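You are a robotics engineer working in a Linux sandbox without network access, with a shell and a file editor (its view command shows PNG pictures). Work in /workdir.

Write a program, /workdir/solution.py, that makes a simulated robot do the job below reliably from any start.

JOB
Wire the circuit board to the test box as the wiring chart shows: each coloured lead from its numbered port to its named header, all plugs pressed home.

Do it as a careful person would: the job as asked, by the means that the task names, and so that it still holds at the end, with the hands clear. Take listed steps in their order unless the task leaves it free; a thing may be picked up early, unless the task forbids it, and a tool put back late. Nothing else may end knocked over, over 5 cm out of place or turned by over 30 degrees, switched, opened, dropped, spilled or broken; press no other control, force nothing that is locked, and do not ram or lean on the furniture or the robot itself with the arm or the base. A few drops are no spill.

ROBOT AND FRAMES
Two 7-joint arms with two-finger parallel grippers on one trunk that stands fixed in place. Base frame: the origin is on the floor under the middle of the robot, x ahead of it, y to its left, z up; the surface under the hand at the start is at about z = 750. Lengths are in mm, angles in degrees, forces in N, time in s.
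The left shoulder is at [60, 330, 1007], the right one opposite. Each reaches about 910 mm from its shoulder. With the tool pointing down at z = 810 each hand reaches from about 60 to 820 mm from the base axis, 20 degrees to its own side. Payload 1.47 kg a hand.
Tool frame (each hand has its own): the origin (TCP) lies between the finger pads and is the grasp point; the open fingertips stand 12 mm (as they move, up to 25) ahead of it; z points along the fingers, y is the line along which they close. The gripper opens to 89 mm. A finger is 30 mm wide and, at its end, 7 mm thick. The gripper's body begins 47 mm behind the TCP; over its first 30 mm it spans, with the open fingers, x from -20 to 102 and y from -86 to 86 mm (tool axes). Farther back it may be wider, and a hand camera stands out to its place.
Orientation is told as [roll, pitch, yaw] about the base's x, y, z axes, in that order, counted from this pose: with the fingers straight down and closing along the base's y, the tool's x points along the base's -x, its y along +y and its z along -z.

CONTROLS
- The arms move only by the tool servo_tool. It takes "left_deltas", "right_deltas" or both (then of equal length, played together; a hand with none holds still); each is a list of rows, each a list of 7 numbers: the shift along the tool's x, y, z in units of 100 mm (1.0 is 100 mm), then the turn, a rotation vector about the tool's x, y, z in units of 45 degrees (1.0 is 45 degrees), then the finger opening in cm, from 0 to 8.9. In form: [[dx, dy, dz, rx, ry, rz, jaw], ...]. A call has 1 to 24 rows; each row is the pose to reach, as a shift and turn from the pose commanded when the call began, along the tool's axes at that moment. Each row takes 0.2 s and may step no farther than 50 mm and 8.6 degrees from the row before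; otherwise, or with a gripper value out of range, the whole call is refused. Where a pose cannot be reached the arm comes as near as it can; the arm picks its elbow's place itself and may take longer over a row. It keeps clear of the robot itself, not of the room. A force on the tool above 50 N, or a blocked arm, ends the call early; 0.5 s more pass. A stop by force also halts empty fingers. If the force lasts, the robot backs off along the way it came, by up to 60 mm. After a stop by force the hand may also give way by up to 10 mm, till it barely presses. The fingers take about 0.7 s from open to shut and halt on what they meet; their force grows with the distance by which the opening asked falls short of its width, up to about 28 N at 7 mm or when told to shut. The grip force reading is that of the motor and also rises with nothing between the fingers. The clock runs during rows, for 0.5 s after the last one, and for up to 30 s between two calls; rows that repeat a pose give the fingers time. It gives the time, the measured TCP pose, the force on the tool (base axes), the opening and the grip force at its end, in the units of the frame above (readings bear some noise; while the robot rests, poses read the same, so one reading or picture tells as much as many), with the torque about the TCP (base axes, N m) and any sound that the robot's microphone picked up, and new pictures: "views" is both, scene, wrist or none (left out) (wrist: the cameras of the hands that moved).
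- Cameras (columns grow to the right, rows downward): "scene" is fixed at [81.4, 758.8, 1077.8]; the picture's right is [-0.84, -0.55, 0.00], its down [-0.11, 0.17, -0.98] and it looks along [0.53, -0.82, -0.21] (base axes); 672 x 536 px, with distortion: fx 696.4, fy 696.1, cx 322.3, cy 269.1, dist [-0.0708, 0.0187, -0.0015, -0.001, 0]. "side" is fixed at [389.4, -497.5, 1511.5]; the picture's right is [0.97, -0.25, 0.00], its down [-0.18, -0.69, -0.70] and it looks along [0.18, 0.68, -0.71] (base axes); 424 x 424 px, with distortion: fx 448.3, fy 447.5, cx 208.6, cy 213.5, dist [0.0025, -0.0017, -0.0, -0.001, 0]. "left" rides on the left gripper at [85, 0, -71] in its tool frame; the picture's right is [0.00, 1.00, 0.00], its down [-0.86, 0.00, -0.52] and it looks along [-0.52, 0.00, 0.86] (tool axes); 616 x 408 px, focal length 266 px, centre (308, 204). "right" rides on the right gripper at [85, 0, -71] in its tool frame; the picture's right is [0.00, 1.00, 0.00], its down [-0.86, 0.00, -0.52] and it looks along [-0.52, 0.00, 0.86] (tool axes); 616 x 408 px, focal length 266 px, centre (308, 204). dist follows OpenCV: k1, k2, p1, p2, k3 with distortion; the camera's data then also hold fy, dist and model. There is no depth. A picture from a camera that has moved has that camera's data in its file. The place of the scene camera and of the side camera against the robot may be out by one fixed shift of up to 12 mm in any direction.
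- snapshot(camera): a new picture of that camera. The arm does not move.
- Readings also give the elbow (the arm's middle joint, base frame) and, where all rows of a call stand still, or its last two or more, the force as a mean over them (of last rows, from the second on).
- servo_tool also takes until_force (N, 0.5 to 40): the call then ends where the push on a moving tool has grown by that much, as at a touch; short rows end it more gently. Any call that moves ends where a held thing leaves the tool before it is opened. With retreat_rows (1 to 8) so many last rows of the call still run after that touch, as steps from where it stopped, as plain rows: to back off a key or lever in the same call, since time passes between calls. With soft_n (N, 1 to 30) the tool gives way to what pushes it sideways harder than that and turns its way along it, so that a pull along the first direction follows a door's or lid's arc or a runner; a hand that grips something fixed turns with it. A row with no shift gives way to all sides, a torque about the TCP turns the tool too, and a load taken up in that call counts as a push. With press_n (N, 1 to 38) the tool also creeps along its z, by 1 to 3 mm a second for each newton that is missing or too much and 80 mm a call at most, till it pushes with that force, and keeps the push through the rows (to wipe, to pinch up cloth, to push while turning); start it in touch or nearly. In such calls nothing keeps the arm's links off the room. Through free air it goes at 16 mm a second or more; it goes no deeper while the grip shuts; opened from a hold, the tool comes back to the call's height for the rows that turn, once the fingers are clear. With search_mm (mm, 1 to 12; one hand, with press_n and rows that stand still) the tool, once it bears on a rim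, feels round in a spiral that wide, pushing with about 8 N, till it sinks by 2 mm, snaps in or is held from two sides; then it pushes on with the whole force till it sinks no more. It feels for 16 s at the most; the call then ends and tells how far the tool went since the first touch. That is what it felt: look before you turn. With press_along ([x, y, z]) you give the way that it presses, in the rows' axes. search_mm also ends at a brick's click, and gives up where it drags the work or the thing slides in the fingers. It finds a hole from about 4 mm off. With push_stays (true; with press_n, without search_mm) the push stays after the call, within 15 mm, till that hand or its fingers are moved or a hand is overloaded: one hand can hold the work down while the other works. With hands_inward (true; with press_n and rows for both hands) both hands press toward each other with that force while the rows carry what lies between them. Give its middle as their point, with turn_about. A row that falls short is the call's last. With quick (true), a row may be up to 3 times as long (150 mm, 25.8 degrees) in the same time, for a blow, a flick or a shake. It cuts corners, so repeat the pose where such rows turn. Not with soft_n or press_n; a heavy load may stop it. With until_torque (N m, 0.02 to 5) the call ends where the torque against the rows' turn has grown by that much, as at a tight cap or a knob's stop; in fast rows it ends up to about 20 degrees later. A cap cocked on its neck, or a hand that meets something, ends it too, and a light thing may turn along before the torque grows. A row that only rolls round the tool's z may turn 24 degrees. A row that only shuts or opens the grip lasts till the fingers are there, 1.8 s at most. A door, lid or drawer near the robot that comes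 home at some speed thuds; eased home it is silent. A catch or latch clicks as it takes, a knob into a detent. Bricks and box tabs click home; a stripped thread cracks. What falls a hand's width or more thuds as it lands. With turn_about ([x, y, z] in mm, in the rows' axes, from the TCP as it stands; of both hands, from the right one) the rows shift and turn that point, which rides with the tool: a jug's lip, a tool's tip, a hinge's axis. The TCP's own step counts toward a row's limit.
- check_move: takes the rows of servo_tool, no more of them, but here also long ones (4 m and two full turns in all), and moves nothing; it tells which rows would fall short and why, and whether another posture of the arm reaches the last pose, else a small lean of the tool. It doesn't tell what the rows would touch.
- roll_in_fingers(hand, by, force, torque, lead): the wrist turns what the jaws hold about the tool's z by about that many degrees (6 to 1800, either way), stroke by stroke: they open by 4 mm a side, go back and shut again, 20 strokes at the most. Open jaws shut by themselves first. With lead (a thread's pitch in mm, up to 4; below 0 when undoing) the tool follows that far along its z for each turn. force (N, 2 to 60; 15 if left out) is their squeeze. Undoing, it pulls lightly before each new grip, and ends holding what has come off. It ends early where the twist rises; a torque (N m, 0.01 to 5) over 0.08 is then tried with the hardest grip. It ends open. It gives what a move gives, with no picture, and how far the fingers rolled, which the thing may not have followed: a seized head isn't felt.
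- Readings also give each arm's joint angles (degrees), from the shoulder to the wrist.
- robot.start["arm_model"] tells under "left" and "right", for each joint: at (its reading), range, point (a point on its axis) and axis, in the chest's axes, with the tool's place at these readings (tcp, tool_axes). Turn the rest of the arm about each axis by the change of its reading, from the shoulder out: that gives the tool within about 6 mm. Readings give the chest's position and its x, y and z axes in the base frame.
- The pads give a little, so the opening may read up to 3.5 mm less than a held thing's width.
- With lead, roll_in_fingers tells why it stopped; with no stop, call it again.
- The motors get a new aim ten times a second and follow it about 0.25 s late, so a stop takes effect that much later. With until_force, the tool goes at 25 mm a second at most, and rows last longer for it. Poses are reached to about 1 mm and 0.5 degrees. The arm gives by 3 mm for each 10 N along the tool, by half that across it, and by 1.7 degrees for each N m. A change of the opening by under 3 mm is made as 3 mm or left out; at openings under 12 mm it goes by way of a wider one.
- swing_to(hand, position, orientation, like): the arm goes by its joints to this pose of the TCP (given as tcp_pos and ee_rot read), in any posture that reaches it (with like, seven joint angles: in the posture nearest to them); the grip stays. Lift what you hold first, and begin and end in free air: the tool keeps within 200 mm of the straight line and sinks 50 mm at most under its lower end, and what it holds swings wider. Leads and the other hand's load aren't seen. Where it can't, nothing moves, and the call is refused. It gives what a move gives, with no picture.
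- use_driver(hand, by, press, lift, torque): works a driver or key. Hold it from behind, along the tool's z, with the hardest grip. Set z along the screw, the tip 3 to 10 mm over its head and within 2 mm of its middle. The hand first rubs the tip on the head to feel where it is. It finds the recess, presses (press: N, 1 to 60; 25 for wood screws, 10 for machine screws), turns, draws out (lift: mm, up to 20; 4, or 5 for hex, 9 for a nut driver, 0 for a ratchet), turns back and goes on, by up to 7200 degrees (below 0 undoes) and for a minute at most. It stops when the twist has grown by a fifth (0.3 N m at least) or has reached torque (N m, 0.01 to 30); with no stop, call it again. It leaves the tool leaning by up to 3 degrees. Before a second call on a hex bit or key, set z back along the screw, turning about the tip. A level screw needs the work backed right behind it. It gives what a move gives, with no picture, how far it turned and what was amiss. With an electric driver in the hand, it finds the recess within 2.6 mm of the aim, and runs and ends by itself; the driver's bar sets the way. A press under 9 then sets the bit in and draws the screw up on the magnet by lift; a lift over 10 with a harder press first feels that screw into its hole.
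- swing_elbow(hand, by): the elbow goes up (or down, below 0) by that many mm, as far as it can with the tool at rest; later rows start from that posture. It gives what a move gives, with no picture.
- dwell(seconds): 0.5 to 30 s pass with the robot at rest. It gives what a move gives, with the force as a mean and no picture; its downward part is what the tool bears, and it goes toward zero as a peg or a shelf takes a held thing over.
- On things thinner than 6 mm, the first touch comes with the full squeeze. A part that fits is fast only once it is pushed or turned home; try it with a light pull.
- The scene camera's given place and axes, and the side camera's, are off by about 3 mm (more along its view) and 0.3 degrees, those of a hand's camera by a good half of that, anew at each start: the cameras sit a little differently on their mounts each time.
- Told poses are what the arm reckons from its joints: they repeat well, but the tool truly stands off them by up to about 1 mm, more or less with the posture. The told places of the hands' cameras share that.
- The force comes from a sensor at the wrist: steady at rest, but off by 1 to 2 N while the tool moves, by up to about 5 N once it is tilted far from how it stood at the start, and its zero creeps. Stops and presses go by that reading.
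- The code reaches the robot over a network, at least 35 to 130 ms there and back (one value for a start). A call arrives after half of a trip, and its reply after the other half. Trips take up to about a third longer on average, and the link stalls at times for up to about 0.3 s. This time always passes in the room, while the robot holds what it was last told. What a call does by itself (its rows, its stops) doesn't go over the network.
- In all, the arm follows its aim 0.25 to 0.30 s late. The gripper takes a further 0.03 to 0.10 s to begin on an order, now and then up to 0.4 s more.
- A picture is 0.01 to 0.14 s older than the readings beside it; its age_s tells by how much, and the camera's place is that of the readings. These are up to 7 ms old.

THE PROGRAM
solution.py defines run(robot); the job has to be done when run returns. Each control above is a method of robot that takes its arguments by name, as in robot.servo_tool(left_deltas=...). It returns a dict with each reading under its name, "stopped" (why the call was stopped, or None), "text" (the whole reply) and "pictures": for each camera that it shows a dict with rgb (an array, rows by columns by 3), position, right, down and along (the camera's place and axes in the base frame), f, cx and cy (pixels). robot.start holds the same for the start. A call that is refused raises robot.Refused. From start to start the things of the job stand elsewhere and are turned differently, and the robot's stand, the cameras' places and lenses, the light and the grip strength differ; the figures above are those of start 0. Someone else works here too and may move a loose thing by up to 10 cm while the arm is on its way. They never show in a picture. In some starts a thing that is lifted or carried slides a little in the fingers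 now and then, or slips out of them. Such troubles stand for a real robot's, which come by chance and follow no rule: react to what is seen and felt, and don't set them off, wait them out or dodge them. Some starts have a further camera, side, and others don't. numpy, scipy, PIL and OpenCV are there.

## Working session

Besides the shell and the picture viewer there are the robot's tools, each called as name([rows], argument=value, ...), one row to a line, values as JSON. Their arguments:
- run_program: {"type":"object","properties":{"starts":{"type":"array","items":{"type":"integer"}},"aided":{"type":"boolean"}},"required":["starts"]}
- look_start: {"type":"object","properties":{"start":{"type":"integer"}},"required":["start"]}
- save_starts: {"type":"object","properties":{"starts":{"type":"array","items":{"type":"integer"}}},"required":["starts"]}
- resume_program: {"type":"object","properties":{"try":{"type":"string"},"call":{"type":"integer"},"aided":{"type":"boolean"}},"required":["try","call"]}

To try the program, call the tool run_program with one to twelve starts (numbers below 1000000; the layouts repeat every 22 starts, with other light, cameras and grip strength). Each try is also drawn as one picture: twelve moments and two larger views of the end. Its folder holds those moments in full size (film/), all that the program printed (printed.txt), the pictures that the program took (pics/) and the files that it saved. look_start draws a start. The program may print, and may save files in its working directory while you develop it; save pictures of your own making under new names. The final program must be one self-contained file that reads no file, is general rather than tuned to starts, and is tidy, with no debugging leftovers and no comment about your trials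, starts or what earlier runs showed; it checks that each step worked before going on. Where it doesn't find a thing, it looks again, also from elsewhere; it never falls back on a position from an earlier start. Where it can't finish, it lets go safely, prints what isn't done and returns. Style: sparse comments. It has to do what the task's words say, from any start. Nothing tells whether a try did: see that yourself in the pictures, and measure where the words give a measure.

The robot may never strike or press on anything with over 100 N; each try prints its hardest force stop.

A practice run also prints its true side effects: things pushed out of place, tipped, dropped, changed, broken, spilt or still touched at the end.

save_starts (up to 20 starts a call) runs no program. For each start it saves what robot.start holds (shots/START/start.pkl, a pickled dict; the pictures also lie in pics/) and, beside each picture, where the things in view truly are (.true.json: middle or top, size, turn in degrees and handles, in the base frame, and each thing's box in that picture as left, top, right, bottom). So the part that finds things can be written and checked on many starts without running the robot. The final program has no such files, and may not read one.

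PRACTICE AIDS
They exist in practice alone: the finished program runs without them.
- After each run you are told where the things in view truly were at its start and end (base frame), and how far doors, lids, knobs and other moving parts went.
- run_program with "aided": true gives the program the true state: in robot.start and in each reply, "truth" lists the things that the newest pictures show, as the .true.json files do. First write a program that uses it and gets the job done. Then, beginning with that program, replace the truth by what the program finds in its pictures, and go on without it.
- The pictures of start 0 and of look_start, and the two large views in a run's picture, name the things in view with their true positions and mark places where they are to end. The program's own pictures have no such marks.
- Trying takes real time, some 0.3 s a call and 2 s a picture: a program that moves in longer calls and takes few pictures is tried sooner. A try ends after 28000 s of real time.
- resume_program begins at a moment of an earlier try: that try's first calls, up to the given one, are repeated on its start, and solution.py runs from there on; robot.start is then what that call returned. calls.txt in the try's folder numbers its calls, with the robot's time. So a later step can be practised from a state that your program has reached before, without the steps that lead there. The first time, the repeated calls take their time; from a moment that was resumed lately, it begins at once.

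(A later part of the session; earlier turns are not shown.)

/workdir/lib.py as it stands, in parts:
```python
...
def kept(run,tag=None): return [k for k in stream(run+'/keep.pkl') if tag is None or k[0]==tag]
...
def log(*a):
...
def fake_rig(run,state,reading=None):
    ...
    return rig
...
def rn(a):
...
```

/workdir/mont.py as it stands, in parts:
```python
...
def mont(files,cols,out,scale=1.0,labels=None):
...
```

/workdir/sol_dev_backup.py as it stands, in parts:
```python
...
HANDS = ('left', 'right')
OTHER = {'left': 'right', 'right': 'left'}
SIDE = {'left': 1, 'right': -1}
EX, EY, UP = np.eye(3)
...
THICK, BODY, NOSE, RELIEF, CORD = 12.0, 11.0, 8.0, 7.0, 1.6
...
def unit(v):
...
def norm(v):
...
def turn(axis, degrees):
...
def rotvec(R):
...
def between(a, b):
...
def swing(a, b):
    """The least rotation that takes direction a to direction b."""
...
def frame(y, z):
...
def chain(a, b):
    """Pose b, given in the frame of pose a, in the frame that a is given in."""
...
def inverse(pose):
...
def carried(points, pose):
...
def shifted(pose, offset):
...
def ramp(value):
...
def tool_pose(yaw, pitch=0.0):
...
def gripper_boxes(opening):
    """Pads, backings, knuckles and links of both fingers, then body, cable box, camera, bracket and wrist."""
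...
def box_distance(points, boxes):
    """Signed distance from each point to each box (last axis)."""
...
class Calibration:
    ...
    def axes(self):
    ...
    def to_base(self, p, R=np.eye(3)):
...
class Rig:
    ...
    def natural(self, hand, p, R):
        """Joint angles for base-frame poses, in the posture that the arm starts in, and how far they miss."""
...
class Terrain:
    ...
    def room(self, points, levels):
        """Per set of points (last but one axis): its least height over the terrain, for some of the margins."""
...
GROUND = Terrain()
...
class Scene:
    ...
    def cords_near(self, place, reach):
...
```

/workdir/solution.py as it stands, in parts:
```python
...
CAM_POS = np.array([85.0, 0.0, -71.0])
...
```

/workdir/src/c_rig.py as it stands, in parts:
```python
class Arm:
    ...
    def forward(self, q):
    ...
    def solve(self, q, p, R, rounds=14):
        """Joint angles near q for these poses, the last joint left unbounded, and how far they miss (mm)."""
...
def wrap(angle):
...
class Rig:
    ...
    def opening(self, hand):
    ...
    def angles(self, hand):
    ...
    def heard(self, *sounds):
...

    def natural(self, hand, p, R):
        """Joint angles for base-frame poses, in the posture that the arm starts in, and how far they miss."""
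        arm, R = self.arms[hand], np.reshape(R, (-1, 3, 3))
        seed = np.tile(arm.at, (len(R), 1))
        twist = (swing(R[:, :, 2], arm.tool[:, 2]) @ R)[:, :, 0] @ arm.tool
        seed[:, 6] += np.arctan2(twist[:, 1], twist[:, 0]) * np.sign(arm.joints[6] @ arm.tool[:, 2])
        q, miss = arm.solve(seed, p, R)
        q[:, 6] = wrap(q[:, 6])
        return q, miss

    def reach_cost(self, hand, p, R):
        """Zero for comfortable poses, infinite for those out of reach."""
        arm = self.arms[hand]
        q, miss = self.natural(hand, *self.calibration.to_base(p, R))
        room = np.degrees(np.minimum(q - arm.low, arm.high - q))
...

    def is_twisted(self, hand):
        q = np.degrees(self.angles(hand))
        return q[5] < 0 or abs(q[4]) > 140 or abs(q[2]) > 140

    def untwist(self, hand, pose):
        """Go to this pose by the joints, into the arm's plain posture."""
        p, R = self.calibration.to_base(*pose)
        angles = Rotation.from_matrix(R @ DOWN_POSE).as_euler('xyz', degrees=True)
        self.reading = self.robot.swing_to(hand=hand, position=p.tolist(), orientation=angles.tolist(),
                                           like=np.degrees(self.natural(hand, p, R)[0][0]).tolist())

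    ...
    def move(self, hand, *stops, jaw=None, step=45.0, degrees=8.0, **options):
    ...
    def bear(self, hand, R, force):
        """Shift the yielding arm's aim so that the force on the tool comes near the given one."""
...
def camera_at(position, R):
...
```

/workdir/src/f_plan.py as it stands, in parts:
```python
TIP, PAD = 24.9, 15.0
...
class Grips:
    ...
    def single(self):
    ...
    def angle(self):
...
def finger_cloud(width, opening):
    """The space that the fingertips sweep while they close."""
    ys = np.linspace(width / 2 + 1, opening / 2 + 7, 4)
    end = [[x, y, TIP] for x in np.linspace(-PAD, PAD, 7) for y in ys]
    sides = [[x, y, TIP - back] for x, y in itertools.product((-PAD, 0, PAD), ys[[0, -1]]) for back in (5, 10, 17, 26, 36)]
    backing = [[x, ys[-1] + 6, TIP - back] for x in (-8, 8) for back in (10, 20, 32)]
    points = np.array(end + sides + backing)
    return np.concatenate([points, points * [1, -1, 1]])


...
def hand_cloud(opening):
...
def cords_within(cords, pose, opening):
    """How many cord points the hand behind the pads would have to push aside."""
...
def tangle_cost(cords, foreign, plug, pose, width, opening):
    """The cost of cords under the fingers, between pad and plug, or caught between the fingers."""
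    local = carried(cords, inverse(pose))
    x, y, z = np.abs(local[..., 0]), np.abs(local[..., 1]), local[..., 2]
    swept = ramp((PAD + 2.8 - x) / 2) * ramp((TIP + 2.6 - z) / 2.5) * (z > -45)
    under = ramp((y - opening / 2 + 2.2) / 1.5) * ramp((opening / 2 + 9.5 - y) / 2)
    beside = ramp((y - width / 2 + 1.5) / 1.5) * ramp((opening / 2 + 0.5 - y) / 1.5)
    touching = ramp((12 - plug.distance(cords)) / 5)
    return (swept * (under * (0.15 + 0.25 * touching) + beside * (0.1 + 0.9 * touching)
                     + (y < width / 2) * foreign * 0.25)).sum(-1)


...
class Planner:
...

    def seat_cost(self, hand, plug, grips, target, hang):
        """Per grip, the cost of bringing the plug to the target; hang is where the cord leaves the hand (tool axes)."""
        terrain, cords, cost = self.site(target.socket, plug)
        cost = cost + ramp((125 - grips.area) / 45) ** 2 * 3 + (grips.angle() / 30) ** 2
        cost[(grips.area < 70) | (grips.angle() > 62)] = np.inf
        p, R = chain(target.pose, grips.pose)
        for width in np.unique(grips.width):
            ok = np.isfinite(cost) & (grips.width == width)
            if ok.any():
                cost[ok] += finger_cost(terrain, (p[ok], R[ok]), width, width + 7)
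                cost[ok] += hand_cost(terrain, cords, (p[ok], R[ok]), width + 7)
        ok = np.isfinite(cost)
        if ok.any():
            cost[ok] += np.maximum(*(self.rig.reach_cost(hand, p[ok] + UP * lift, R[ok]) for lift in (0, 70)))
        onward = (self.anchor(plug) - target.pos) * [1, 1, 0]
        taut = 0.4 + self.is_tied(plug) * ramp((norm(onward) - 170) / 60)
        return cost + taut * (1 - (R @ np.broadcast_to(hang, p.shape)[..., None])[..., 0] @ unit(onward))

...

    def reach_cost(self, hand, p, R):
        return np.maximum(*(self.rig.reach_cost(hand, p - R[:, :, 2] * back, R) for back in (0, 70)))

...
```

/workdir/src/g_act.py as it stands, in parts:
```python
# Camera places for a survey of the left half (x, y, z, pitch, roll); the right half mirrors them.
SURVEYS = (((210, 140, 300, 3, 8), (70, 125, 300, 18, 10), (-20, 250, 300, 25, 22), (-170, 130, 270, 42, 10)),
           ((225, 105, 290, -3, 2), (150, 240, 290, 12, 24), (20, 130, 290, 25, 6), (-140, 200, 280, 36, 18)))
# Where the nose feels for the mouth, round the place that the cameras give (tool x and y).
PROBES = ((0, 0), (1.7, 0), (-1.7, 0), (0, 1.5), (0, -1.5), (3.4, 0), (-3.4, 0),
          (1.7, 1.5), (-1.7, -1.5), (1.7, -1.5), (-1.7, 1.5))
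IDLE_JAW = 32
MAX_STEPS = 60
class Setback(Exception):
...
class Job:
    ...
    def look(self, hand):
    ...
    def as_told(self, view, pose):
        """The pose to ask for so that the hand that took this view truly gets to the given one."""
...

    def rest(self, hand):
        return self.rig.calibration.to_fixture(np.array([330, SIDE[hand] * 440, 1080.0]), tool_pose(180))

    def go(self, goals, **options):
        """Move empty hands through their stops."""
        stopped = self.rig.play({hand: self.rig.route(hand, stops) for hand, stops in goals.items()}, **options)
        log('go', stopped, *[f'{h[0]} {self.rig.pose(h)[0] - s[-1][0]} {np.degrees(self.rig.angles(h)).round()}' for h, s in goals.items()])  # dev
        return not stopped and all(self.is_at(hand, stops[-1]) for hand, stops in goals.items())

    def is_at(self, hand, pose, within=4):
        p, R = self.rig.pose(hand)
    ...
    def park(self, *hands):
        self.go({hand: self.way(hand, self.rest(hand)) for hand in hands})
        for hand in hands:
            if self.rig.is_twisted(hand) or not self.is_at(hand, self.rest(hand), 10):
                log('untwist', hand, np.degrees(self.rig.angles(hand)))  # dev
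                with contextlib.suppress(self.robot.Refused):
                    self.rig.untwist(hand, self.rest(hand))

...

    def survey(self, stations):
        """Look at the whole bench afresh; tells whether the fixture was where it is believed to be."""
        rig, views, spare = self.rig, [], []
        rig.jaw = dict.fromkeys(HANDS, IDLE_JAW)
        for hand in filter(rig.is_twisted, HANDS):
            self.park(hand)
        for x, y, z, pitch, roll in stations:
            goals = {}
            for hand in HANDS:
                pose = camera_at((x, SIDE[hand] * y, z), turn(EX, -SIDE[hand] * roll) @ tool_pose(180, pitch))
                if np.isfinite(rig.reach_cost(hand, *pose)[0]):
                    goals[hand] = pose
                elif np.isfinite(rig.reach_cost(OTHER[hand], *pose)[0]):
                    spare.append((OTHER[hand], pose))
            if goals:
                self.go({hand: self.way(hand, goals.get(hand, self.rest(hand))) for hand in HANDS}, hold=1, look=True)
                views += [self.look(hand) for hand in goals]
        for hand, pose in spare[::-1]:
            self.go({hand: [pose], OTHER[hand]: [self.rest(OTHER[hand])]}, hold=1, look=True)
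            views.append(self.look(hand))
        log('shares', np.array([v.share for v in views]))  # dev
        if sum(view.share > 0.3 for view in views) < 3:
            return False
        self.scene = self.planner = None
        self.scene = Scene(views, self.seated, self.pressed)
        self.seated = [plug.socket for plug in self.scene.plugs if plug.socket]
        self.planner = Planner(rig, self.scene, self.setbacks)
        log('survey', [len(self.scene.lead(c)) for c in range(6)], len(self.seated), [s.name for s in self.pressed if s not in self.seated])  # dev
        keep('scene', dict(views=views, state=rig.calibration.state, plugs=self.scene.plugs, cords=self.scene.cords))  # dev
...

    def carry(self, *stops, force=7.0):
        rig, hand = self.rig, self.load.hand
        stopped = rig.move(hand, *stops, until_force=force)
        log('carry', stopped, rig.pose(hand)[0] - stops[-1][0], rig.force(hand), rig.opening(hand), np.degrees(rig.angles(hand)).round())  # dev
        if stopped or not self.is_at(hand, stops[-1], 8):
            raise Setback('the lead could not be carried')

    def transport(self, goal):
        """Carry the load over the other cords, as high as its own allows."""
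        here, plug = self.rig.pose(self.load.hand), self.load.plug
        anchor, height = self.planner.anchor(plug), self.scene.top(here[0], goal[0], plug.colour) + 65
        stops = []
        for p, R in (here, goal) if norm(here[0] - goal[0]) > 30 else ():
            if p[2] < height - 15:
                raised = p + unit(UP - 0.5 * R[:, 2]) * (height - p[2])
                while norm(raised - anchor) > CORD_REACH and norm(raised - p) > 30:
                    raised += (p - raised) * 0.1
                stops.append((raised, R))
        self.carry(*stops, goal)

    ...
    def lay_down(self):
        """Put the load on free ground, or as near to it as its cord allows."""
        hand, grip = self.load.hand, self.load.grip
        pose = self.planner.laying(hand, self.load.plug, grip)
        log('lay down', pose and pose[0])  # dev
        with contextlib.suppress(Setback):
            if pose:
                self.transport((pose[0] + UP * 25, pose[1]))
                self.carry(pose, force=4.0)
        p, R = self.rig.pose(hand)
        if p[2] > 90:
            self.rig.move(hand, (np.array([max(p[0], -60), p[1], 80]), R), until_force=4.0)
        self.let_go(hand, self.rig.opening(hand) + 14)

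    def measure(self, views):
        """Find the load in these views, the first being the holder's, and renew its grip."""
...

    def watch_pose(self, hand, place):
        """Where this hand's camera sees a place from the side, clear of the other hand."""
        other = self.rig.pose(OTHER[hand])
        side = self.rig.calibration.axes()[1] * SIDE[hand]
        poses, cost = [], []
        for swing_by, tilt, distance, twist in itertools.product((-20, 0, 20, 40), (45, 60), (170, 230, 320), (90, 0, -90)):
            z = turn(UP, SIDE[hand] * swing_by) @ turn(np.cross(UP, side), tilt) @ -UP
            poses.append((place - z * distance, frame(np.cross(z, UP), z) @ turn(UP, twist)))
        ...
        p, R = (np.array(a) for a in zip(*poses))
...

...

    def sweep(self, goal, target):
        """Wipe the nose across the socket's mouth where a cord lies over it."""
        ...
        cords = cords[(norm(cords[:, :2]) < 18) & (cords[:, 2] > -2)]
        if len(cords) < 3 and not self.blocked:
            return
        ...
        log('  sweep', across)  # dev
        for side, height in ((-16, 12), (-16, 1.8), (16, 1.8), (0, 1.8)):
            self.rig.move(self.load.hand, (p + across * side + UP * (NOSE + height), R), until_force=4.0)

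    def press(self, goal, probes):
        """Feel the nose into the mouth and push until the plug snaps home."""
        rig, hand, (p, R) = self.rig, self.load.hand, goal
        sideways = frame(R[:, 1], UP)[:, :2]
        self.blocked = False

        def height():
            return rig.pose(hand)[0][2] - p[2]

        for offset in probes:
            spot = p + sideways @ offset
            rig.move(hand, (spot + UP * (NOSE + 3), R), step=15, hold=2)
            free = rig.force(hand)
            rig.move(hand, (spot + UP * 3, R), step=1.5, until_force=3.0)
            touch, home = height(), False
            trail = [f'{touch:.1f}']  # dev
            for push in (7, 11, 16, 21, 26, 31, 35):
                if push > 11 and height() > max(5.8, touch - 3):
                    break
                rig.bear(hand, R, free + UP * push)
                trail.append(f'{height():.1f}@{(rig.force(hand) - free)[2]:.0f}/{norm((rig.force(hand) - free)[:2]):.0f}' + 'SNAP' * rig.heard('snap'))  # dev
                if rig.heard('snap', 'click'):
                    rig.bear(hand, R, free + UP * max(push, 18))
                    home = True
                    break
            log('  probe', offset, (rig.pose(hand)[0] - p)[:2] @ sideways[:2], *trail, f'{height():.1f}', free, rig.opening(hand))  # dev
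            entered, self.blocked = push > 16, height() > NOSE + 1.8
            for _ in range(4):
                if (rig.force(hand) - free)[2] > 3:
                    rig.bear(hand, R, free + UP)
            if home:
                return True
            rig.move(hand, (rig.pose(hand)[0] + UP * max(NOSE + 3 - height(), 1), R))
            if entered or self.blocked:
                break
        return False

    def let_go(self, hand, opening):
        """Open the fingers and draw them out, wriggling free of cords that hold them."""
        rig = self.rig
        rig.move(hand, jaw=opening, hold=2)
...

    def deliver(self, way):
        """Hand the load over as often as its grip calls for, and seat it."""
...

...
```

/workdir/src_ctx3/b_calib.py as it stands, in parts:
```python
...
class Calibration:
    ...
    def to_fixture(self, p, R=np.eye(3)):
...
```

View /workdir/v/a.png

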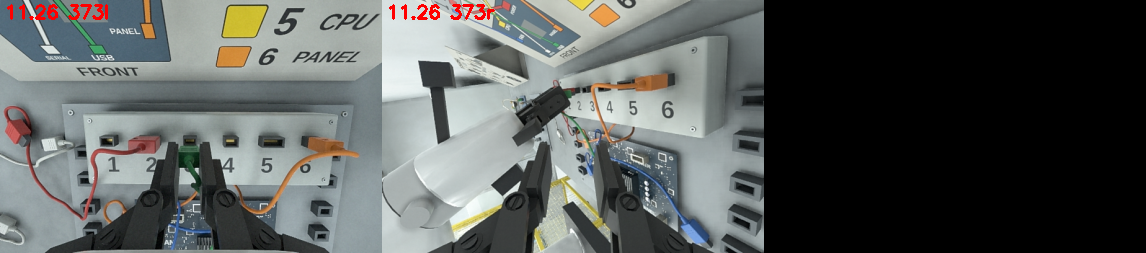

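View /workdir/runs/011_start26/film/11_737s.png

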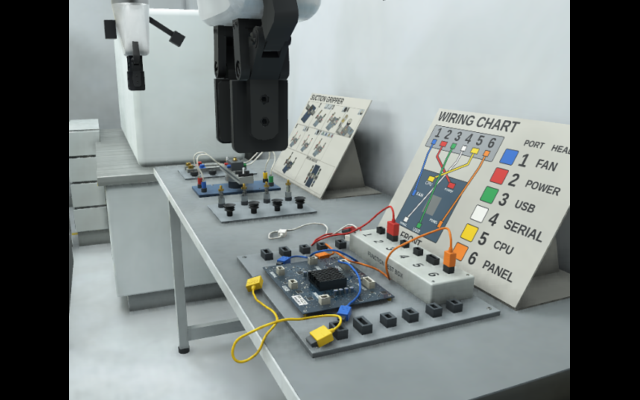

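```bash
cd /workdir; export OMP_NUM_THREADS=1; cat > t21.py <<'E'
from lib import *
for a in ('11.23','11.24','11.29','11.32'):
    run=rn(a);d=kept(run,'scene')[0][2];rig=fake_rig(run,d['state'])
    for h in HANDS:
        arm=rig.arms[h]
        for az in (-10,15,40,65):
            p=arm.points[0]+turn(UP,SIDE[h]*az)@[490,0,73]
            q,m=rig.natural(h,p,tool_pose(180))
            print(a,h,az,rig.calibration.to_fixture(p)[0].round(),np.degrees(q[0]).round(),m.round(1),np.degrees(arm.at).round())
E
python t21.py; grep -n "def to_fixture" -A12 src/b_calib.py; grep -n "def register" -A25 src/b_calib.py
```

```text
11.23 left -10 [-20. 325. 330.] [ 37.   3. -28.  96.   1.  82.   9.] [0.] [  46.  -15.   -8.  110.   -2.   85. -142.]
11.23 left 15 [-29. 537. 330.] [ 33.   3. -50.  96.   3.  82. -17.] [0.] [  46.  -15.   -8.  110.   -2.   85. -142.]
11.23 left 40 [-127.  725.  330.] [ 65. -13. -96.  95. -13.  83. -30.] [0.] [  46.  -15.   -8.  110.   -2.   85. -142.]
11.23 left 65 [-295.  855.  330.] [ 49. -54. -71.  91. -52. 104. -28.] [0.] [  46.  -15.   -8.  110.   -2.   85. -142.]
11.23 right -10 [ -22. -165.  330.] [114. -16. -93.  95. -16.  84.  22.] [0.] [  77.  -40.  -54.  121.  -31.   86. -147.]
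11.23 right 15 [ -32. -377.  330.] [ 91. -35. -82.  94. -34.  92.  10.] [0.] [  77.  -40.  -54.  121.  -31.   86. -147.]
11.23 right 40 [-130. -565.  330.] [ 74. -54. -71.  91. -52. 105.  -3.] [0.] [  77.  -40.  -54.  121.  -31.   86. -147.]
11.23 right 65 [-299. -693.  330.] [ 56. -68. -61.  90. -65. 117. -22.] [0.] [  77.  -40.  -54.  121.  -31.   86. -147.]
11.24 left -10 [-21. 325. 330.] [ 74.   6. -68.  96.   5.  82.   6.] [0.] [  74.  -20.  -44.  124.  -15.   71. -144.]
11.24 left 15 [-30. 537. 330.] [ 89. -20. -90.  95. -20.  85.   0.] [0.] [  74.  -20.  -44.  124.  -15.   71. -144.]
11.24 left 40 [-128.  725.  330.] [ 70. -44. -76.  93. -43.  98.  -9.] [0.] [  74.  -20.  -44.  124.  -15.   71. -144.]
11.24 left 65 [-296.  854.  330.] [ 55. -65. -63.  90. -63. 115. -23.] [0.] [  74.  -20.  -44.  124.  -15.   71. -144.]
11.24 right -10 [ -21. -165.  330.] [ 85.  11. -82.  96.  11.  83.   2.] [0.] [  77.  -31.  -43.  115.  -20.   89. -141.]
11.24 right 15 [ -30. -377.  330.] [ 90. -29. -85.  94. -29.  89.   7.] [0.] [  77.  -31.  -43.  115.  -20.   89. -141.]
11.24 right 40 [-128. -565.  330.] [ 73. -53. -71.  92. -51. 104.  -4.] [0.] [  77.  -31.  -43.  115.  -20.   89. -141.]
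11.24 right 65 [-296. -694.  330.] [ 60. -73. -56.  89. -70. 122. -20.] [0.] [  77.  -31.  -43.  115.  -20.   89. -141.]
11.29 left -10 [ -56. -180.  330.] [-61.   8.  76.  96.  -8.  82.  16.] [0.] [-60. -29.  25. 124.  12.  83. 141.]
11.29 left 15 [ 88. -24. 330.] [-60.   3.  47.  96.  -2.  82. -13.] [0.] [-60. -29.  25. 124.  12.  83. 141.]
11.29 left 40 [152. 178. 330.] [-67.   3.  27.  96.  -1.  82. -39.] [0.] [-60. -29.  25. 124.  12.  83. 141.]
11.29 left 65 [125. 389. 330.] [-71.   2.   6.  96.  -0.  82. -65.] [0.] [-60. -29.  25. 124.  12.  83. 141.]
11.29 right -10 [-402. -526.  330.] [ 23.   2. -13.  96.   1.  82.  10.] [0.] [  42.    3.    6.   91.   -0.   86. -132.]
11.29 right 15 [-559. -669.  330.] [ 18.   3. -34.  96.   2.  82. -16.] [0.] [  42.    3.    6.   91.   -0.   86. -132.]
11.29 right 40 [-761. -732.  330.] [ 26.   6. -70.  96.   6.  82. -44.] [0.] [  42.    3.    6.   91.   -0.   86. -132.]
11.29 right 65 [-972. -704.  330.] [ 45. -46. -76.  92. -44.  98. -33.] [0.] [  42.    3.    6.   91.   -0.   86. -132.]
11.32 left -10 [-20. 124. 330.] [114. -16. -93.  95. -16.  84.  22.] [0.] [  72.  -45.  -52.  127.  -34.   86. -147.]
11.32 left 15 [-29. 336. 330.] [ 91. -35. -82.  94. -34.  92.  10.] [0.] [  72.  -45.  -52.  127.  -34.   86. -147.]
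11.32 left 40 [-127.  524.  330.] [ 73. -53. -71.  92. -51. 104.  -4.] [0.] [  72.  -45.  -52.  127.  -34.   86. -147.]
11.32 left 65 [-295.  654.  330.] [ 56. -67. -61.  90. -64. 116. -22.] [0.] [  72.  -45.  -52.  127.  -34.   86. -147.]
11.32 right -10 [ -21. -366.  330.] [ 21.   2. -12.  96.   0.  82.  10.] [0.] [  30.   -5.   -0.  114.   -0.   70. -150.]
11.32 right 15 [ -31. -578.  330.] [ 12.   3. -28.  96.   1.  82. -16.] [0.] [  30.   -5.   -0.  114.   -0.   70. -150.]
11.32 right 40 [-130. -765.  330.] [ 12.   4. -54.  96.   3.  82. -42.] [0.] [  30.   -5.   -0.  114.   -0.   70. -150.]
11.32 right 65 [-298. -894.  330.] [ 39. -23. -88.  95. -23.  86. -48.] [0.] [  30.   -5.   -0.  114.   -0.   70. -150.]
138:    def to_fixture(self, p, R=np.eye(3)):
139-        F = self.axes()
140-        return (p - self.state[12:15]) @ F, F.T @ R
141-
142-    def to_base(self, p, R=np.eye(3)):
143-        F = self.axes()
144-        return p @ F.T + self.state[12:15], F @ R
145-
146-    def mount(self, hand):
147-        return self.state[6 * HANDS.index(hand):][:6]
148-
149-    def place(self, view):
150-        mount = self.mount(view.hand)
161:    def register(self, view, ranges=(3, 2, 1.5)):
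162-        """Set the view's pose from the edges that it shows; gives the share of edges that fit."""
163-        self.place(view)
164-        pos, axes = view.pos, view.axes
165-        A = np.zeros((6, 16))
166-        first = 6 * HANDS.index(view.hand)
167-        A[:3, first:first + 3] = A[3:, first + 3:first + 6] = axes
168-        A[:3, 12:15] = -self.axes().T
169-        A[:, 15] = -np.r_[np.cross(UP, pos), UP]
170-        prior = A @ self.cov @ A.T + np.diag(self.ARM_NOISE)
171-        stiff = np.linalg.inv(prior)
172-        rgb = view.rgb.astype(np.float32)
173-        grey = rgb.mean(2)
174-        bad = ((rgb.max(2) - rgb.min(2) > 70) | (view.robot_mask() > 0)).astype(np.uint8)
175-        bad[[0, -1]] = bad[:, [0, -1]] = 1
176-        bad = cv2.dilate(bad, np.ones((5, 5), np.uint8))
177-        delta, share, info = np.zeros(6), 0.0, stiff
178-        for reach in ranges:
179-            seen, uv, normal = outline(view, *FIXTURE_EDGES[:4])
180-            seen &= sample(bad, uv) == 0
181-            if seen.sum() < 12:
182-                self.place(view)
183-                return 0.0
184-            points, sign, uv, normal = FIXTURE_EDGES[0][seen], FIXTURE_EDGES[4][seen, :1], uv[seen], normal[seen]
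185-            steps = np.arange(-reach - 0.75, reach + 0.76, 0.25)
186-            profile = sample(grey, uv[:, None] + normal[:, None] * steps[:, None]) * sign
```

look_start(start=7)

```text
t: 0.0
left_tcp_pos: [367.6, 476.2, 1018.2]
left_ee_rot: [0.2, -0.2, -0.1]
left_ft_force: [0.0, 0.0, 0.0]
left_ft_torque: [0.0, 0.0, 0.0]
left_gripper_width: 88.8
left_gripper_force: 0.0
left_joint angles: [-52.4, -29.6, 22.2, 134.0, 11.1, 73.8, 143.8]
left_elbow: [13.0, 237.0, 1286.1]
right_tcp_pos: [462.7, 13.6, 1095.6]
right_ee_rot: [0.0, 0.0, 0.0]
right_ft_force: [0.0, 0.0, 0.0]
right_ft_torque: [0.0, 0.0, 0.0]
right_gripper_width: 88.8
right_gripper_force: 0.1
right_joint angles: [33.4, 11.0, 8.2, 82.3, -1.6, 86.8, -138.4]
right_elbow: [145.0, -264.9, 1285.0]
chest position: [0.1, -0.0, 1007.1]
chest axes: [[1.0, 0.0, 0.0], [0.0, 1.0, 0.0], [0.0, 0.0, 1.0]]
pictures: runs/013_start7/pics/000_scene.png, runs/013_start7/pics/000_right.png, runs/013_start7/pics/000_left.png, runs/013_start7/pics/000_side.png
```

```bash
cd /workdir; python -c "
import cv2,numpy as np
from mont import mont
F=['runs/013_start7/pics/000_scene.png','runs/013_start7/pics/000_side.png','runs/011_start29/film/05_'+sorted(__import__('os').listdir('runs/011_start29/film'))[5][3:],'start0/pics/000_scene.png']
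mont([cv2.resize(cv2.imread(f),(600,450)) for f in F],2,'v/a.png')"
```

```text
(no output)
```

View /workdir/v/a.png

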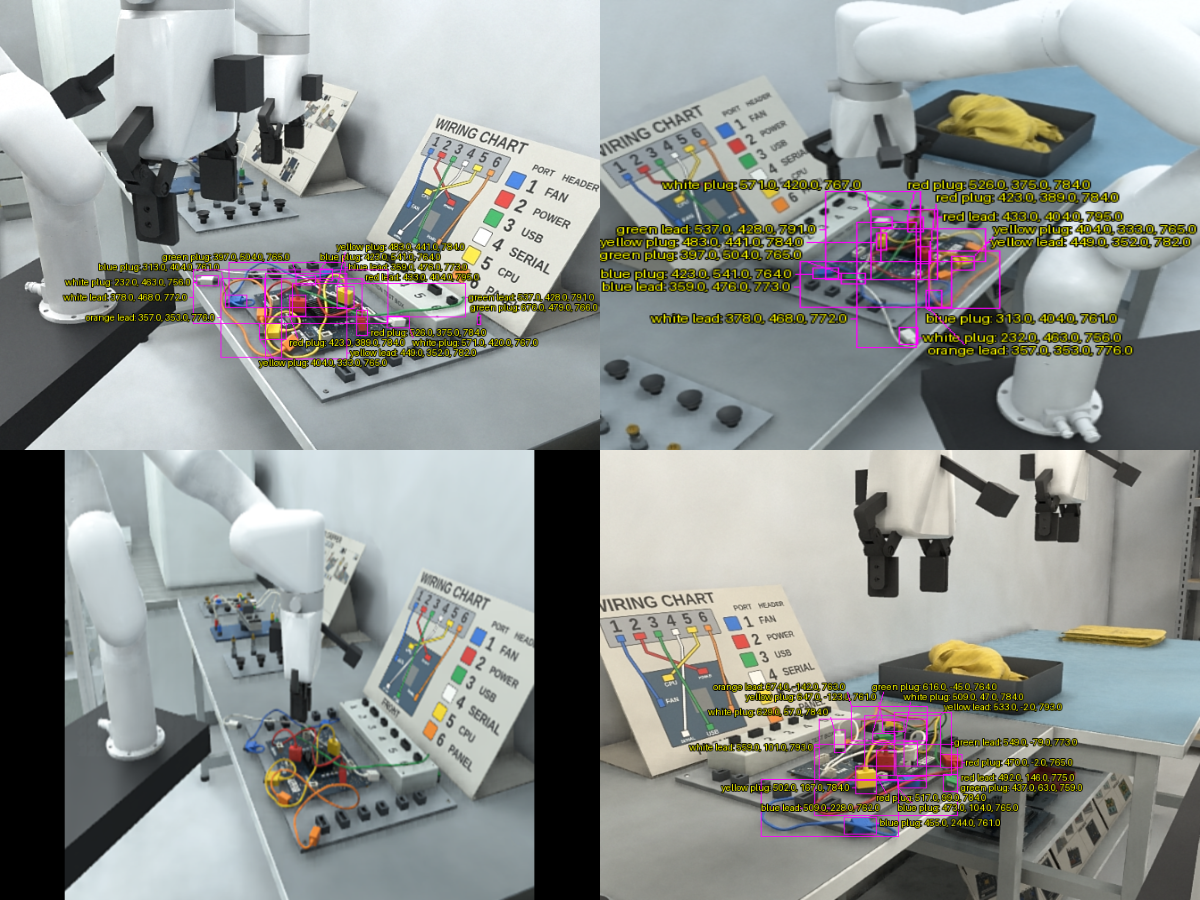

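```bash
cd /workdir; cp -r src src_ctx4; python - <<'E'
import re
def sub(f,a,b,cnt=1):
    s=open(f).read()
    assert s.count(a)>=1,(f,a)
    if cnt==1: assert s.count(a)==1,(f,a,s.count(a))
    open(f,'w').write(s.replace(a,b))
def between_(f,a,b,new):
    s=open(f).read();i=s.index(a);j=s.index(b,i)
    open(f,'w').write(s[:i]+new+s[j:])
R='src/c_rig.py';G='src/g_act.py';F='src/f_plan.py'
between_(R,'    def natural(','    def reach_cost','''    def natural(self, hand, p, R):
        """Joint angles for base-frame poses with the elbow up, and how far they miss."""
        arm, R = self.arms[hand], np.reshape(R, (-1, 3, 3))
        wrist = np.reshape(p, (-1, 3)) - R[:, :, 2] * 200 - arm.points[0]
        seed = np.tile(np.radians([0, 25, 0, 100, 0, 55, 0]), (len(R), 1))
        seed[:, 0] = np.arctan2(wrist[:, 1], wrist[:, 0]) * arm.joints[0, 2]
        tool = arm.forward(seed)[1]
        twist = np.einsum('hi,hij->hj', (swing(R[:, :, 2], tool[:, :, 2]) @ R)[:, :, 0], tool)
        seed[:, 6] = np.arctan2(twist[:, 1], twist[:, 0]) * np.sign(arm.joints[6] @ arm.tool[:, 2])
        q, miss = arm.solve(seed, p, R)
        q[:, 6] = wrap(q[:, 6])
        return q, miss

''')
between_(R,'    def is_twisted','    def untwist','''    def is_twisted(self, hand):
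        """Whether an arm that reaches well forward has wound its shoulder or wrist round."""
        q = np.degrees(self.angles(hand))
        return q[1] < 0 or q[5] < 0 or np.abs(q[[0, 2, 4]]).max() > 100

''')
between_(G,'# Camera places','IDLE_JAW','''# Camera places for a survey of the left half (x, y, z, pitch, roll); the right half mirrors them.
SURVEYS = (((70, 125, 300, 18, 10), (-170, 130, 270, 42, 10), (-20, 250, 300, 25, 22), (210, 140, 300, 3, 8)),
           ((20, 130, 290, 25, 6), (-140, 200, 280, 36, 18), (150, 240, 290, 12, 24), (225, 105, 290, -3, 2)))
# Where the nose feels for the mouth, round the place that the cameras give (tool x and y).
PROBES = ((0, 0), (1.8, 0), (-1.8, 0), (0, 1.7), (0, -1.7), (1.8, 1.7), (-1.8, -1.7), (1.8, -1.7), (-1.8, 1.7),
          (3.6, 0), (-3.6, 0))
''')
between_(G,'    def rest(','    def go(','''    def rest(self, hand):
        """A pose beside the bench with the arm well forward, away from its shoulder's dead point."""
        for outward in range(0, 90, 5):
            p = self.rig.arms[hand].points[0] + turn(UP, SIDE[hand] * outward) @ [560, 0, 60]
            pose = self.rig.calibration.to_fixture(p, tool_pose(180))
            if SIDE[hand] * pose[0][1] > 470:
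                break
        return pose

''')
sub(G,'''        for hand in filter(rig.is_twisted, HANDS):
            self.park(hand)
        for x, y''','''        for x, y''')
sub(G,'''        log('shares',''','''        twisted = list(filter(rig.is_twisted, HANDS))
        if twisted:
            self.park(*twisted)
        log('shares',''')
sub(G,'''            if self.rig.is_twisted(hand) or not self.is_at''','''            if self.rig.is_twisted(hand) or not self.is_at''')
between_(G,'    def carry(','    def transport','''    def carry(self, *stops, force=7.0, tries=3):
        """Move the load; where its cord snags, ease off and try again from higher up."""
        rig, hand = self.rig, self.load.hand
        for attempt in range(tries):
            start = rig.pose(hand)
            stopped = rig.move(hand, *stops, until_force=force + 2.5 * attempt)
            log('carry', stopped, rig.pose(hand)[0] - stops[-1][0], rig.force(hand), rig.opening(hand), np.degrees(rig.angles(hand)).round())  # dev
            if not stopped and self.is_at(hand, stops[-1], 8):
                return
            if rig.opening(hand) < self.load.grip.width[0] - 4 or attempt == tries - 1:
                break
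            p, R = rig.pose(hand)
            if stopped:
                slack = p + unit(start[0] - p) * min(25, norm(start[0] - p))
                stops = (slack, R), (slack + UP * 25, R), stops[-1]
            else:
                with contextlib.suppress(self.robot.Refused):
                    rig.reading = self.robot.swing_elbow(hand=hand, by=150)
                stops = stops[-1:]
        raise Setback('the lead could not be carried')

''')
sub(G,'self.carry(pose, force=4.0)','self.carry(pose, force=4.0, tries=1)')
between_(G,'    def watch_pose','    def sweep','''    def watch_poses(self, hand, place):
        """Places, best first, from which this hand's camera sees a held plug's lean, clear of the other hand."""
        other = self.rig.pose(OTHER[hand])
        side = self.rig.calibration.axes()[1] * SIDE[hand]
        poses, cost = [], []
        for bearing, tilt, distance, twist in itertools.product(range(-20, 81, 20), (45, 60), (170, 230, 320), (90, 0, -90)):
            z = turn(UP, SIDE[hand] * bearing) @ turn(np.cross(UP, side), tilt) @ -UP
            poses.append((place - z * distance, frame(np.cross(z, UP), z) @ turn(UP, twist)))
            cost.append(distance / 100 + (twist == 0) * 0.5 + 3 * max(0, 0.65 - abs(z @ other[1][:, 1])) - tilt / 60
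                        + max(0, bearing - 30) / 60)
        p, R = (np.array(a) for a in zip(*poses))
        cloud = carried(hand_cloud(IDLE_JAW)[::3], (p, R))
        gap = box_distance(carried(cloud.reshape(-1, 3), inverse(other)), gripper_boxes(30)[8:]).reshape(len(p), -1).min(1)
        cost = np.where((gap < 50) | (GROUND.room(cloud, (4,))[:, 0] < 50), np.inf, cost) + self.rig.reach_cost(hand, p, R)
        cords = self.scene.cords_near(place, 400)[0]
        cost += np.sqrt(cords_within(cords, (p + R[:, :, 2] * 40, R), IDLE_JAW)) * 0.5
        cost += norm(rotvec(R @ self.rig.pose(hand)[1].T)) * 0.3
        best = []
        while len(best) < 2 and np.isfinite(cost.min()):
            best.append(poses[cost.argmin()])
            cost += 1.5 * (np.abs(R[:, :, 1] @ best[0][1][:, 1]) < 0.7)
            cost[between(R[:, :, 2], best[0][1][:, 2]) < 30] = np.inf
        return best

    def watch(self, hand, poses):
        views = []
        self.rig.jaw[hand] = IDLE_JAW
        for pose in poses:
            stops = [pose] if norm(self.rig.pose(hand)[0] - pose[0]) < 30 else self.way(hand, pose)
            self.go({hand: stops, OTHER[hand]: [self.rig.pose(OTHER[hand])]}, hold=1, look=True)
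            views.append(self.look(hand))
        return views

    def insert(self, target):
        """Bring the load over its socket, measure it there and press it home."""
        load, blocked = self.load, False
        hand, watcher = load.hand, OTHER[load.hand]
        log('seat', hand, target.socket.name, 'tool', chain(target.pose, load.grip.single())[1][:, ::2].T.round(2).tolist())  # dev
        for attempt in range(4):
            self.transport(chain((target.pos + UP * (NOSE + 20), target.axes), load.grip.single()))
            poses = self.watch_poses(watcher, target.socket.mouth + UP * 20)
            views = self.watch(watcher, poses[:2 if attempt else 1])
            views.insert(0, self.look(hand))
            before = load.grip
            self.measure(views)
            cost = self.planner.seat_cost(hand, load.plug, load.grip, target, load.hang, least_area=45)[0]
            log('  area', load.grip.area, 'angle', load.grip.angle(), 'cost', cost)  # dev
            if not np.isfinite(cost):
                break
            if between(before.axes[0, :, 2], load.grip.axes[0, :, 2]) > 12 and attempt < 3:
                continue
            goal = self.as_told(views[0], chain(target.pose, load.grip.single()))
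            if attempt:
                self.sweep(goal, target, blocked)
            outcome = self.press(goal, PROBES if attempt else PROBES[:7])
            blocked = outcome == 'blocked'
            if outcome == 'home':
                self.pressed.add(target.socket)
                self.seated.append(target.socket)
                self.let_go(hand, load.grip.width[0] + 7)
                return
        self.park(watcher)

''')
sub(G,'def sweep(self, goal, target):','def sweep(self, goal, target, blocked):')
sub(G,'not self.blocked:','not blocked:')
sub(G,'((-16, 12), (-16, 1.8), (16, 1.8), (0, 1.8))','((-16, 12), (-16, 2.2), (16, 2.2), (0, 2.2))')
between_(G,'    def press(','    def deliver','''    def press(self, goal, probes):
        """Feel the nose into the mouth and push it home; gives 'home', 'blocked' or 'missed'."""
        rig, hand, (p, R) = self.rig, self.load.hand, goal
        sideways = frame(R[:, 1], UP)[:, :2]
        for offset in probes:
            spot = p + sideways @ offset
            rig.move(hand, (spot + UP * (NOSE + 3), R), step=15, hold=2)
            if not self.is_at(hand, (spot + UP * (NOSE + 3), R), 0.9):
                rig.move(hand, (spot + UP * (NOSE + 3), R), step=15, hold=1)
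            free = rig.force(hand)
            rig.move(hand, (spot + UP * 3, R), step=1.5, until_force=3.0)
            self.trail = []  # dev
            home = self.push(goal, free)
            height = rig.pose(hand)[0][2] - p[2]
            log('  probe', offset, (rig.pose(hand)[0] - p)[:2] @ sideways[:2], *self.trail, f'{height:.1f}', free, rig.opening(hand))  # dev
            for _ in range(4):
                if (rig.force(hand) - free)[2] > 3:
                    rig.bear(hand, R, free + UP)
            if home:
                return 'home'
            rig.move(hand, (np.r_[rig.pose(hand)[0][:2], max(p[2] + NOSE, rig.pose(hand)[0][2]) + 3], R))
            if not NOSE - 2.5 < height < NOSE + 2:
                return 'blocked' if height > NOSE else 'missed'
        return 'missed'

    def push(self, goal, free):
        """Push harder for as long as the plug sinks; tells whether it snapped home."""
        rig, hand, (p, R) = self.rig, self.load.hand, goal
        lowest, stalled = rig.pose(hand)[0][2], 0
        self.trail.append(f'{lowest - p[2]:.1f}')  # dev
        for force in range(7, 30, 4):
            rig.bear(hand, R, free + UP * force)
            level = rig.pose(hand)[0][2]
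            self.trail.append(f'{level - p[2]:.1f}@{(rig.force(hand) - free)[2]:.0f}/{norm((rig.force(hand) - free)[:2]):.0f}' + 'SNAP' * rig.heard('snap'))  # dev
            if rig.heard('snap', 'click'):
                rig.bear(hand, R, free + UP * max(force, 18))
                return True
            lowest, stalled = (level, 0) if level < lowest - 0.3 else (lowest, stalled + 1)
            if stalled == 2 or level < p[2] - 3.5:
                break
        return False

    def let_go(self, hand, opening):
        """Open the fingers and draw them out above the cords, stepping away from any that hold them."""
        rig = self.rig
        rig.move(hand, jaw=opening, hold=2)
        if self.load and self.load.hand == hand:
            self.load = None
        free, (p, R) = rig.force(hand), shifted(rig.pose(hand), -UP * 70)
        stops = [(p, R), (p + unit(UP - R[:, 2]) * max(70, 170 - p[2]), R)]
        for way in (EX, -EX, EY, -EY, EX, -EX):
            stopped = rig.move(hand, *stops, until_force=4.0)
            log('  let go', stopped, rig.force(hand) - free, rig.pose(hand)[0])  # dev
            if not stopped:
                rig.move(hand, jaw=max(opening, IDLE_JAW), look=True)  # dev
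                return
            here, pull = rig.pose(hand), (rig.force(hand) - free) @ R * [1, 1, 0]
            if 'force' in stopped:
                aside = R @ unit(pull + way) * 22
                back = shifted(here, UP * min(10, norm(here[0] - p - R[:, 2] * 70)))
                rig.move(hand, back, (back[0] + aside, R), until_force=4.0)
                stops = [(stop + aside, R) for stop, _ in stops]
            if (stops[0][0] - here[0]) @ R[:, 2] > 0:
                stops = stops[-1:]

''')
sub(F,'def seat_cost(self, hand, plug, grips, target, hang):','def seat_cost(self, hand, plug, grips, target, hang, least_area=70):')
sub(F,'(grips.area < 70)','(grips.area < least_area)')
sub(F,'''    touching = ramp((12 - plug.distance(cords)) / 5)
    return (swept * (under * (0.15 + 0.25 * touching) + beside''','''    touching = ramp((12 - plug.distance(cords)) / 5)
    topples = ~foreign * ramp((TIP + 4 - z) / 10) * ramp(plug.axes[2, 2] ** 2 * 2 - 0.6)
    return (swept * (under * (0.15 + 0.25 * touching + 0.7 * topples) + beside''')
E
cat > t21.py <<'E'
from lib import *
for a in ('11.23','11.24','11.29','11.32'):
    run=rn(a);d=kept(run,'scene')[0][2];J=Job.__new__(Job);J.rig=rig=fake_rig(run,d['state'])
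    for h in HANDS:
        p=J.rest(h);q,m=rig.natural(h,*rig.calibration.to_base(*p))
        print(a,h,p[0].round(),np.degrees(q[0]).round(),m.round(1))
        for x,y,z,pitch,roll in SURVEYS[0]+SURVEYS[1]:
            pose = camera_at((x, SIDE[h] * y, z), turn(EX, -SIDE[h] * roll) @ tool_pose(180, pitch))
            q,m=rig.natural(h,*rig.calibration.to_base(*pose));print('   ',np.degrees(q[0,[1,5]]).round(),rig.reach_cost(h,*pose).round(1),end='')
        print()
E
export OMP_NUM_THREADS=1; python t21.py; python t14.py 0 7 2>&1 | tail -12
```

```text
11.23 left [ 49. 507. 317.] [-10.  17.   0.  79.  -0.  84. -10.] [0.]
    [11. 37.] [0.]    [-14.  26.] [0.6]    [-13.  18.] [0.9]    [44. 76.] [2.5]    [ 5. 27.] [0.]    [-24.   2.] [4.7]    [18. 44.] [0.]    [51. 88.] [inf]
11.23 right [   2. -487.  317.] [-25.  17.   0.  79.  -0.  84. -25.] [0.]
    [ 1. 35.] [0.]    [-40.  -1.] [inf]    [-19.  33.] [0.1]    [32. 71.] [0.]    [-7. 22.] [0.4]    [-44.   9.] [inf]    [15. 52.] [0.]    [45. 87.] [3.]
11.24 left [ 48. 507. 317.] [-10.  17.  -0.  79.   0.  84. -10.] [0.]
    [11. 36.] [0.]    [-15.  26.] [0.6]    [-13.  18.] [0.9]    [44. 76.] [2.5]    [ 5. 27.] [0.]    [-24.   2.] [4.7]    [18. 44.] [0.]    [51. 88.] [inf]
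11.24 right [   4. -487.  317.] [-25.  17.   0.  79.  -0.  84. -25.] [0.]
    [ 0. 35.] [0.]    [-41.  -1.] [inf]    [-19.  33.] [0.1]    [32. 71.] [0.]    [-8. 22.] [0.4]    [-45.   9.] [inf]    [15. 52.] [0.]    [44. 87.] [2.9]
11.29 left [149. 501. 317.] [-75.  17.   0.  79.  -0.  84. -75.] [0.]
    [-35.  38.] [1.2]    [-116.  115.] [inf]    [-64.  58.] [inf]    [-2. 59.] [0.]    [-48.  33.] [inf]    [-116.  103.] [inf]    [-15.  53.] [0.]    [ 5. 68.] [0.]
11.29 right [-408. -641.  317.] [-0. 17. -0. 79. -0. 84. -0.] [0.]
    [56. 61.] [inf]    [18. -6.] [inf]    [38. 43.] [0.]    [56. 74.] [inf]    [51. 48.] [2.3]    [18.  9.] [2.]    [58. 66.] [inf]    [56. 79.] [inf]
11.32 left [-17. 489. 317.] [-30.  17.  -0.  79.  -0.  84. -30.] [0.]
    [-1. 35.] [0.]    [-46.  -0.] [inf]    [-18.  38.] [0.]    [31. 71.] [0.]    [-9. 22.] [0.4]    [-47.  15.] [inf]    [16. 55.] [0.]    [42. 85.] [2.2]
11.32 right [  54. -500.  317.] [-5. 17. -0. 79. -0. 84. -5.] [0.]
    [15. 38.] [0.]    [-8. 29.] [0.]    [-10.  16.] [1.1]    [51. 81.] [inf]    [ 9. 29.] [0.]    [-18.   5.] [3.5]    [20. 43.] [0.]    [51. 87.] [inf]
7 1.3 l red [-39.3    5.94  34.55] direct w12 o25 a140 r-54 f12 ang10 tilt10 4.705990552902222 {'VmHWM': 235, 'RssAnon': 150}
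    11.5 l TUG blue [-105.73   94.13   11.23] fit0.8 at [-109.96   60.74   17.98] tilt25 (array([ 46., 192.,  56.]), array([ 0.,  0., -1.])) 0.1
    9.7 r TUG blue [-105.73   94.13   11.23] fit0.8 at [-102.44   55.85   20.17] tilt25 (array([ -75., -209.,   33.]), array([ 0.32, -0.12, -0.94])) 0.7
    11.9 l TUG green [ 203.75 -109.     14.89] fit0.8 at [ 87.77 -99.06  40.78] tilt0 (array([ 103., -231.,   31.]), array([ 0.,  0., -1.])) 0.1
    11.7 l TUG green [ 203.03 -100.98   23.86] fit0.5 at [ 87.77 -99.06  40.78] tilt0 (array([ 113., -200.,   31.]), array([ 0.,  0., -1.])) 0.1
    10.9 l TUG white [-123.01  193.65    6.23] fit0.7 at [-114.13  212.14   16.98] tilt25 (array([  -3., -160.,   68.]), array([-0.06, -0.34, -0.94])) 0.2
    9.8 l TUG yellow [-91.7  -20.7   14.86] fit0.9 at [-77.32 -16.94  40.73] tilt25 (array([ 49., 170.,  62.]), array([ 0.06,  0.34, -0.94])) 0.2
    10.4 r TUG yellow [-91.7  -20.7   14.86] fit0.9 at [-99.55 -26.54  27.35] tilt25 (array([ -16., -221.,   50.]), array([ 0.49,  0.41, -0.77])) 0.7
    10.5 l TUG orange [-87.26  31.71  13.91] fit0.9 at [-89.53  -5.54  43.27] tilt0 (array([  -4., -169.,   92.]), array([-0.06, -0.34, -0.94])) 0.3
    9.9 r TUG orange [-87.26  31.71  13.91] fit0.9 at [-87.84  -5.54  40.05] tilt25 (array([ -82., -187.,   56.]), array([ 0.26, -0.22, -0.94])) 0.1
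    12.7 l TUG orange [-86.75 -68.26  21.34] fit0.8 at [-128.8   -67.21   12.24] tilt25 (array([ 38., 192.,  48.]), array([ 0.,  0., -1.])) 0.2
    12.3 r TUG orange [-86.75 -68.26  21.34] fit0.8 at [-136.3   -26.62   14.79] tilt25 (array([ -92., -179.,   41.]), array([ 0.26, -0.22, -0.94])) 0.3
```

```bash
cd /workdir; python - <<'E'
exec(open('/dev/stdin').read()) if 0 else None
def sub(f,a,b,cnt=1):
    s=open(f).read()
    assert s.count(a)==1,(f,a,s.count(a))
    open(f,'w').write(s.replace(a,b))
def between_(f,a,b,new):
    s=open(f).read();i=s.index(a);j=s.index(b,i)
    open(f,'w').write(s[:i]+new+s[j:])
G='src/g_act.py'
between_(G,'    def survey(','        log(\'shares\'','''    def station(self, hand, side, x, y, z, pitch, roll):
        """The pose nearest to a survey station on this side that the arm reaches, or None."""
        place = np.array([x, side * y, z])
        outward = unit((place - self.rig.calibration.to_fixture(self.rig.arms[hand].points[0])[0]) * [1, 1, 0])
        changes = list(itertools.product((0, -30, 30, -60, 60), (0, -7, 7)))
        poses = [camera_at(place + outward * shift, turn(EX, -side * roll) @ tool_pose(180, pitch + lean))
                 for shift, lean in changes]
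        cost = self.rig.reach_cost(hand, *map(np.array, zip(*poses))) * 0.5 + np.abs(changes) @ [0.04, 0.15]
        return poses[cost.argmin()] if np.isfinite(cost.min()) else None

    def survey(self, stations):
        """Look at the whole bench afresh; tells whether the fixture was where it is believed to be."""
        rig, views, spare = self.rig, [], []
        rig.jaw = dict.fromkeys(HANDS, IDLE_JAW)
        for station in stations:
            goals = {hand: self.station(hand, SIDE[hand], *station) for hand in HANDS}
            spare += [(OTHER[hand], self.station(OTHER[hand], SIDE[hand], *station)) for hand in HANDS if not goals[hand]]
            if any(goals.values()):
                self.go({hand: self.way(hand, goals[hand] or self.rest(hand)) for hand in HANDS}, hold=1, look=True)
                views += [self.look(hand) for hand in HANDS if goals[hand]]
        for hand, pose in spare:
            if pose:
                self.go({hand: [pose], OTHER[hand]: [self.rest(OTHER[hand])]}, hold=1, look=True)
                views.append(self.look(hand))
        twisted = list(filter(rig.is_twisted, HANDS))
        if twisted:
            self.park(*twisted)
''')
E
cat > t21.py <<'E'
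from lib import *
for a in ('11.23','11.29','11.32'):
    run=rn(a);d=kept(run,'scene')[0][2];J=Job.__new__(Job);J.rig=rig=fake_rig(run,d['state'])
    for h in HANDS:
        for st in SURVEYS[0]+SURVEYS[1]:
            p=J.station(h,SIDE[h],*st)
            print(None if p is None else (p[0]+p[1]@CAM_POS).round().astype(int),end=' ')
        print()
E
export OMP_NUM_THREADS=1; python t21.py; cat build.py; python build.py; python -c "import ast;ast.parse(open('solution.py').read())"
```

```text
[ 70 125 300] [-170  130  270] [-20 250 300] [210 140 300] [ 20 130 290] [-140  200  280] [150 240 290] [170 128 290] 
[  70 -125  300] [-113 -110  270] [ -20 -250  300] [ 210 -140  300] [  20 -130  290] [-110 -196  280] [ 150 -240  290] [ 225 -105  290] 
[ 70 125 300] None [-20 250 300] [210 140 300] [ 20 130 290] None [150 240 290] [225 105 290] 
[  11 -133  300] [-170 -130  270] [ -20 -250  300] None [  20 -130  290] [-140 -200  280] None None 
[ 70 125 300] None [-20 250 300] [210 140 300] [ 20 130 290] [-110  199  280] [150 240 290] [225 105 290] 
[  70 -125  300] [-170 -130  270] [ -20 -250  300] [ 182 -152  300] [  20 -130  290] [-140 -200  280] [ 150 -240  290] [ 171 -131  290] 
import glob,sys,re
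def source(extra=(),final=False):
    s='\n\n'.join(open(f).read().rstrip('\n')+'\n' for f in sorted(glob.glob('/workdir/src/*.py'))+list(extra))
    if final: return ''.join(l for l in s.splitlines(True) if not l.rstrip().endswith('# dev'))
    return s+'\n\n'+open('/workdir/spy.py').read()
if __name__=='__main__':
    a=sys.argv[1:]
    open('/workdir/solution.py','w').write(source([x for x in a if x!='final'],'final' in a))
```

```bash
cd /workdir; echo "MAX_STEPS=2" > x4.py; python build.py x4.py
```

```text
(no output)
```

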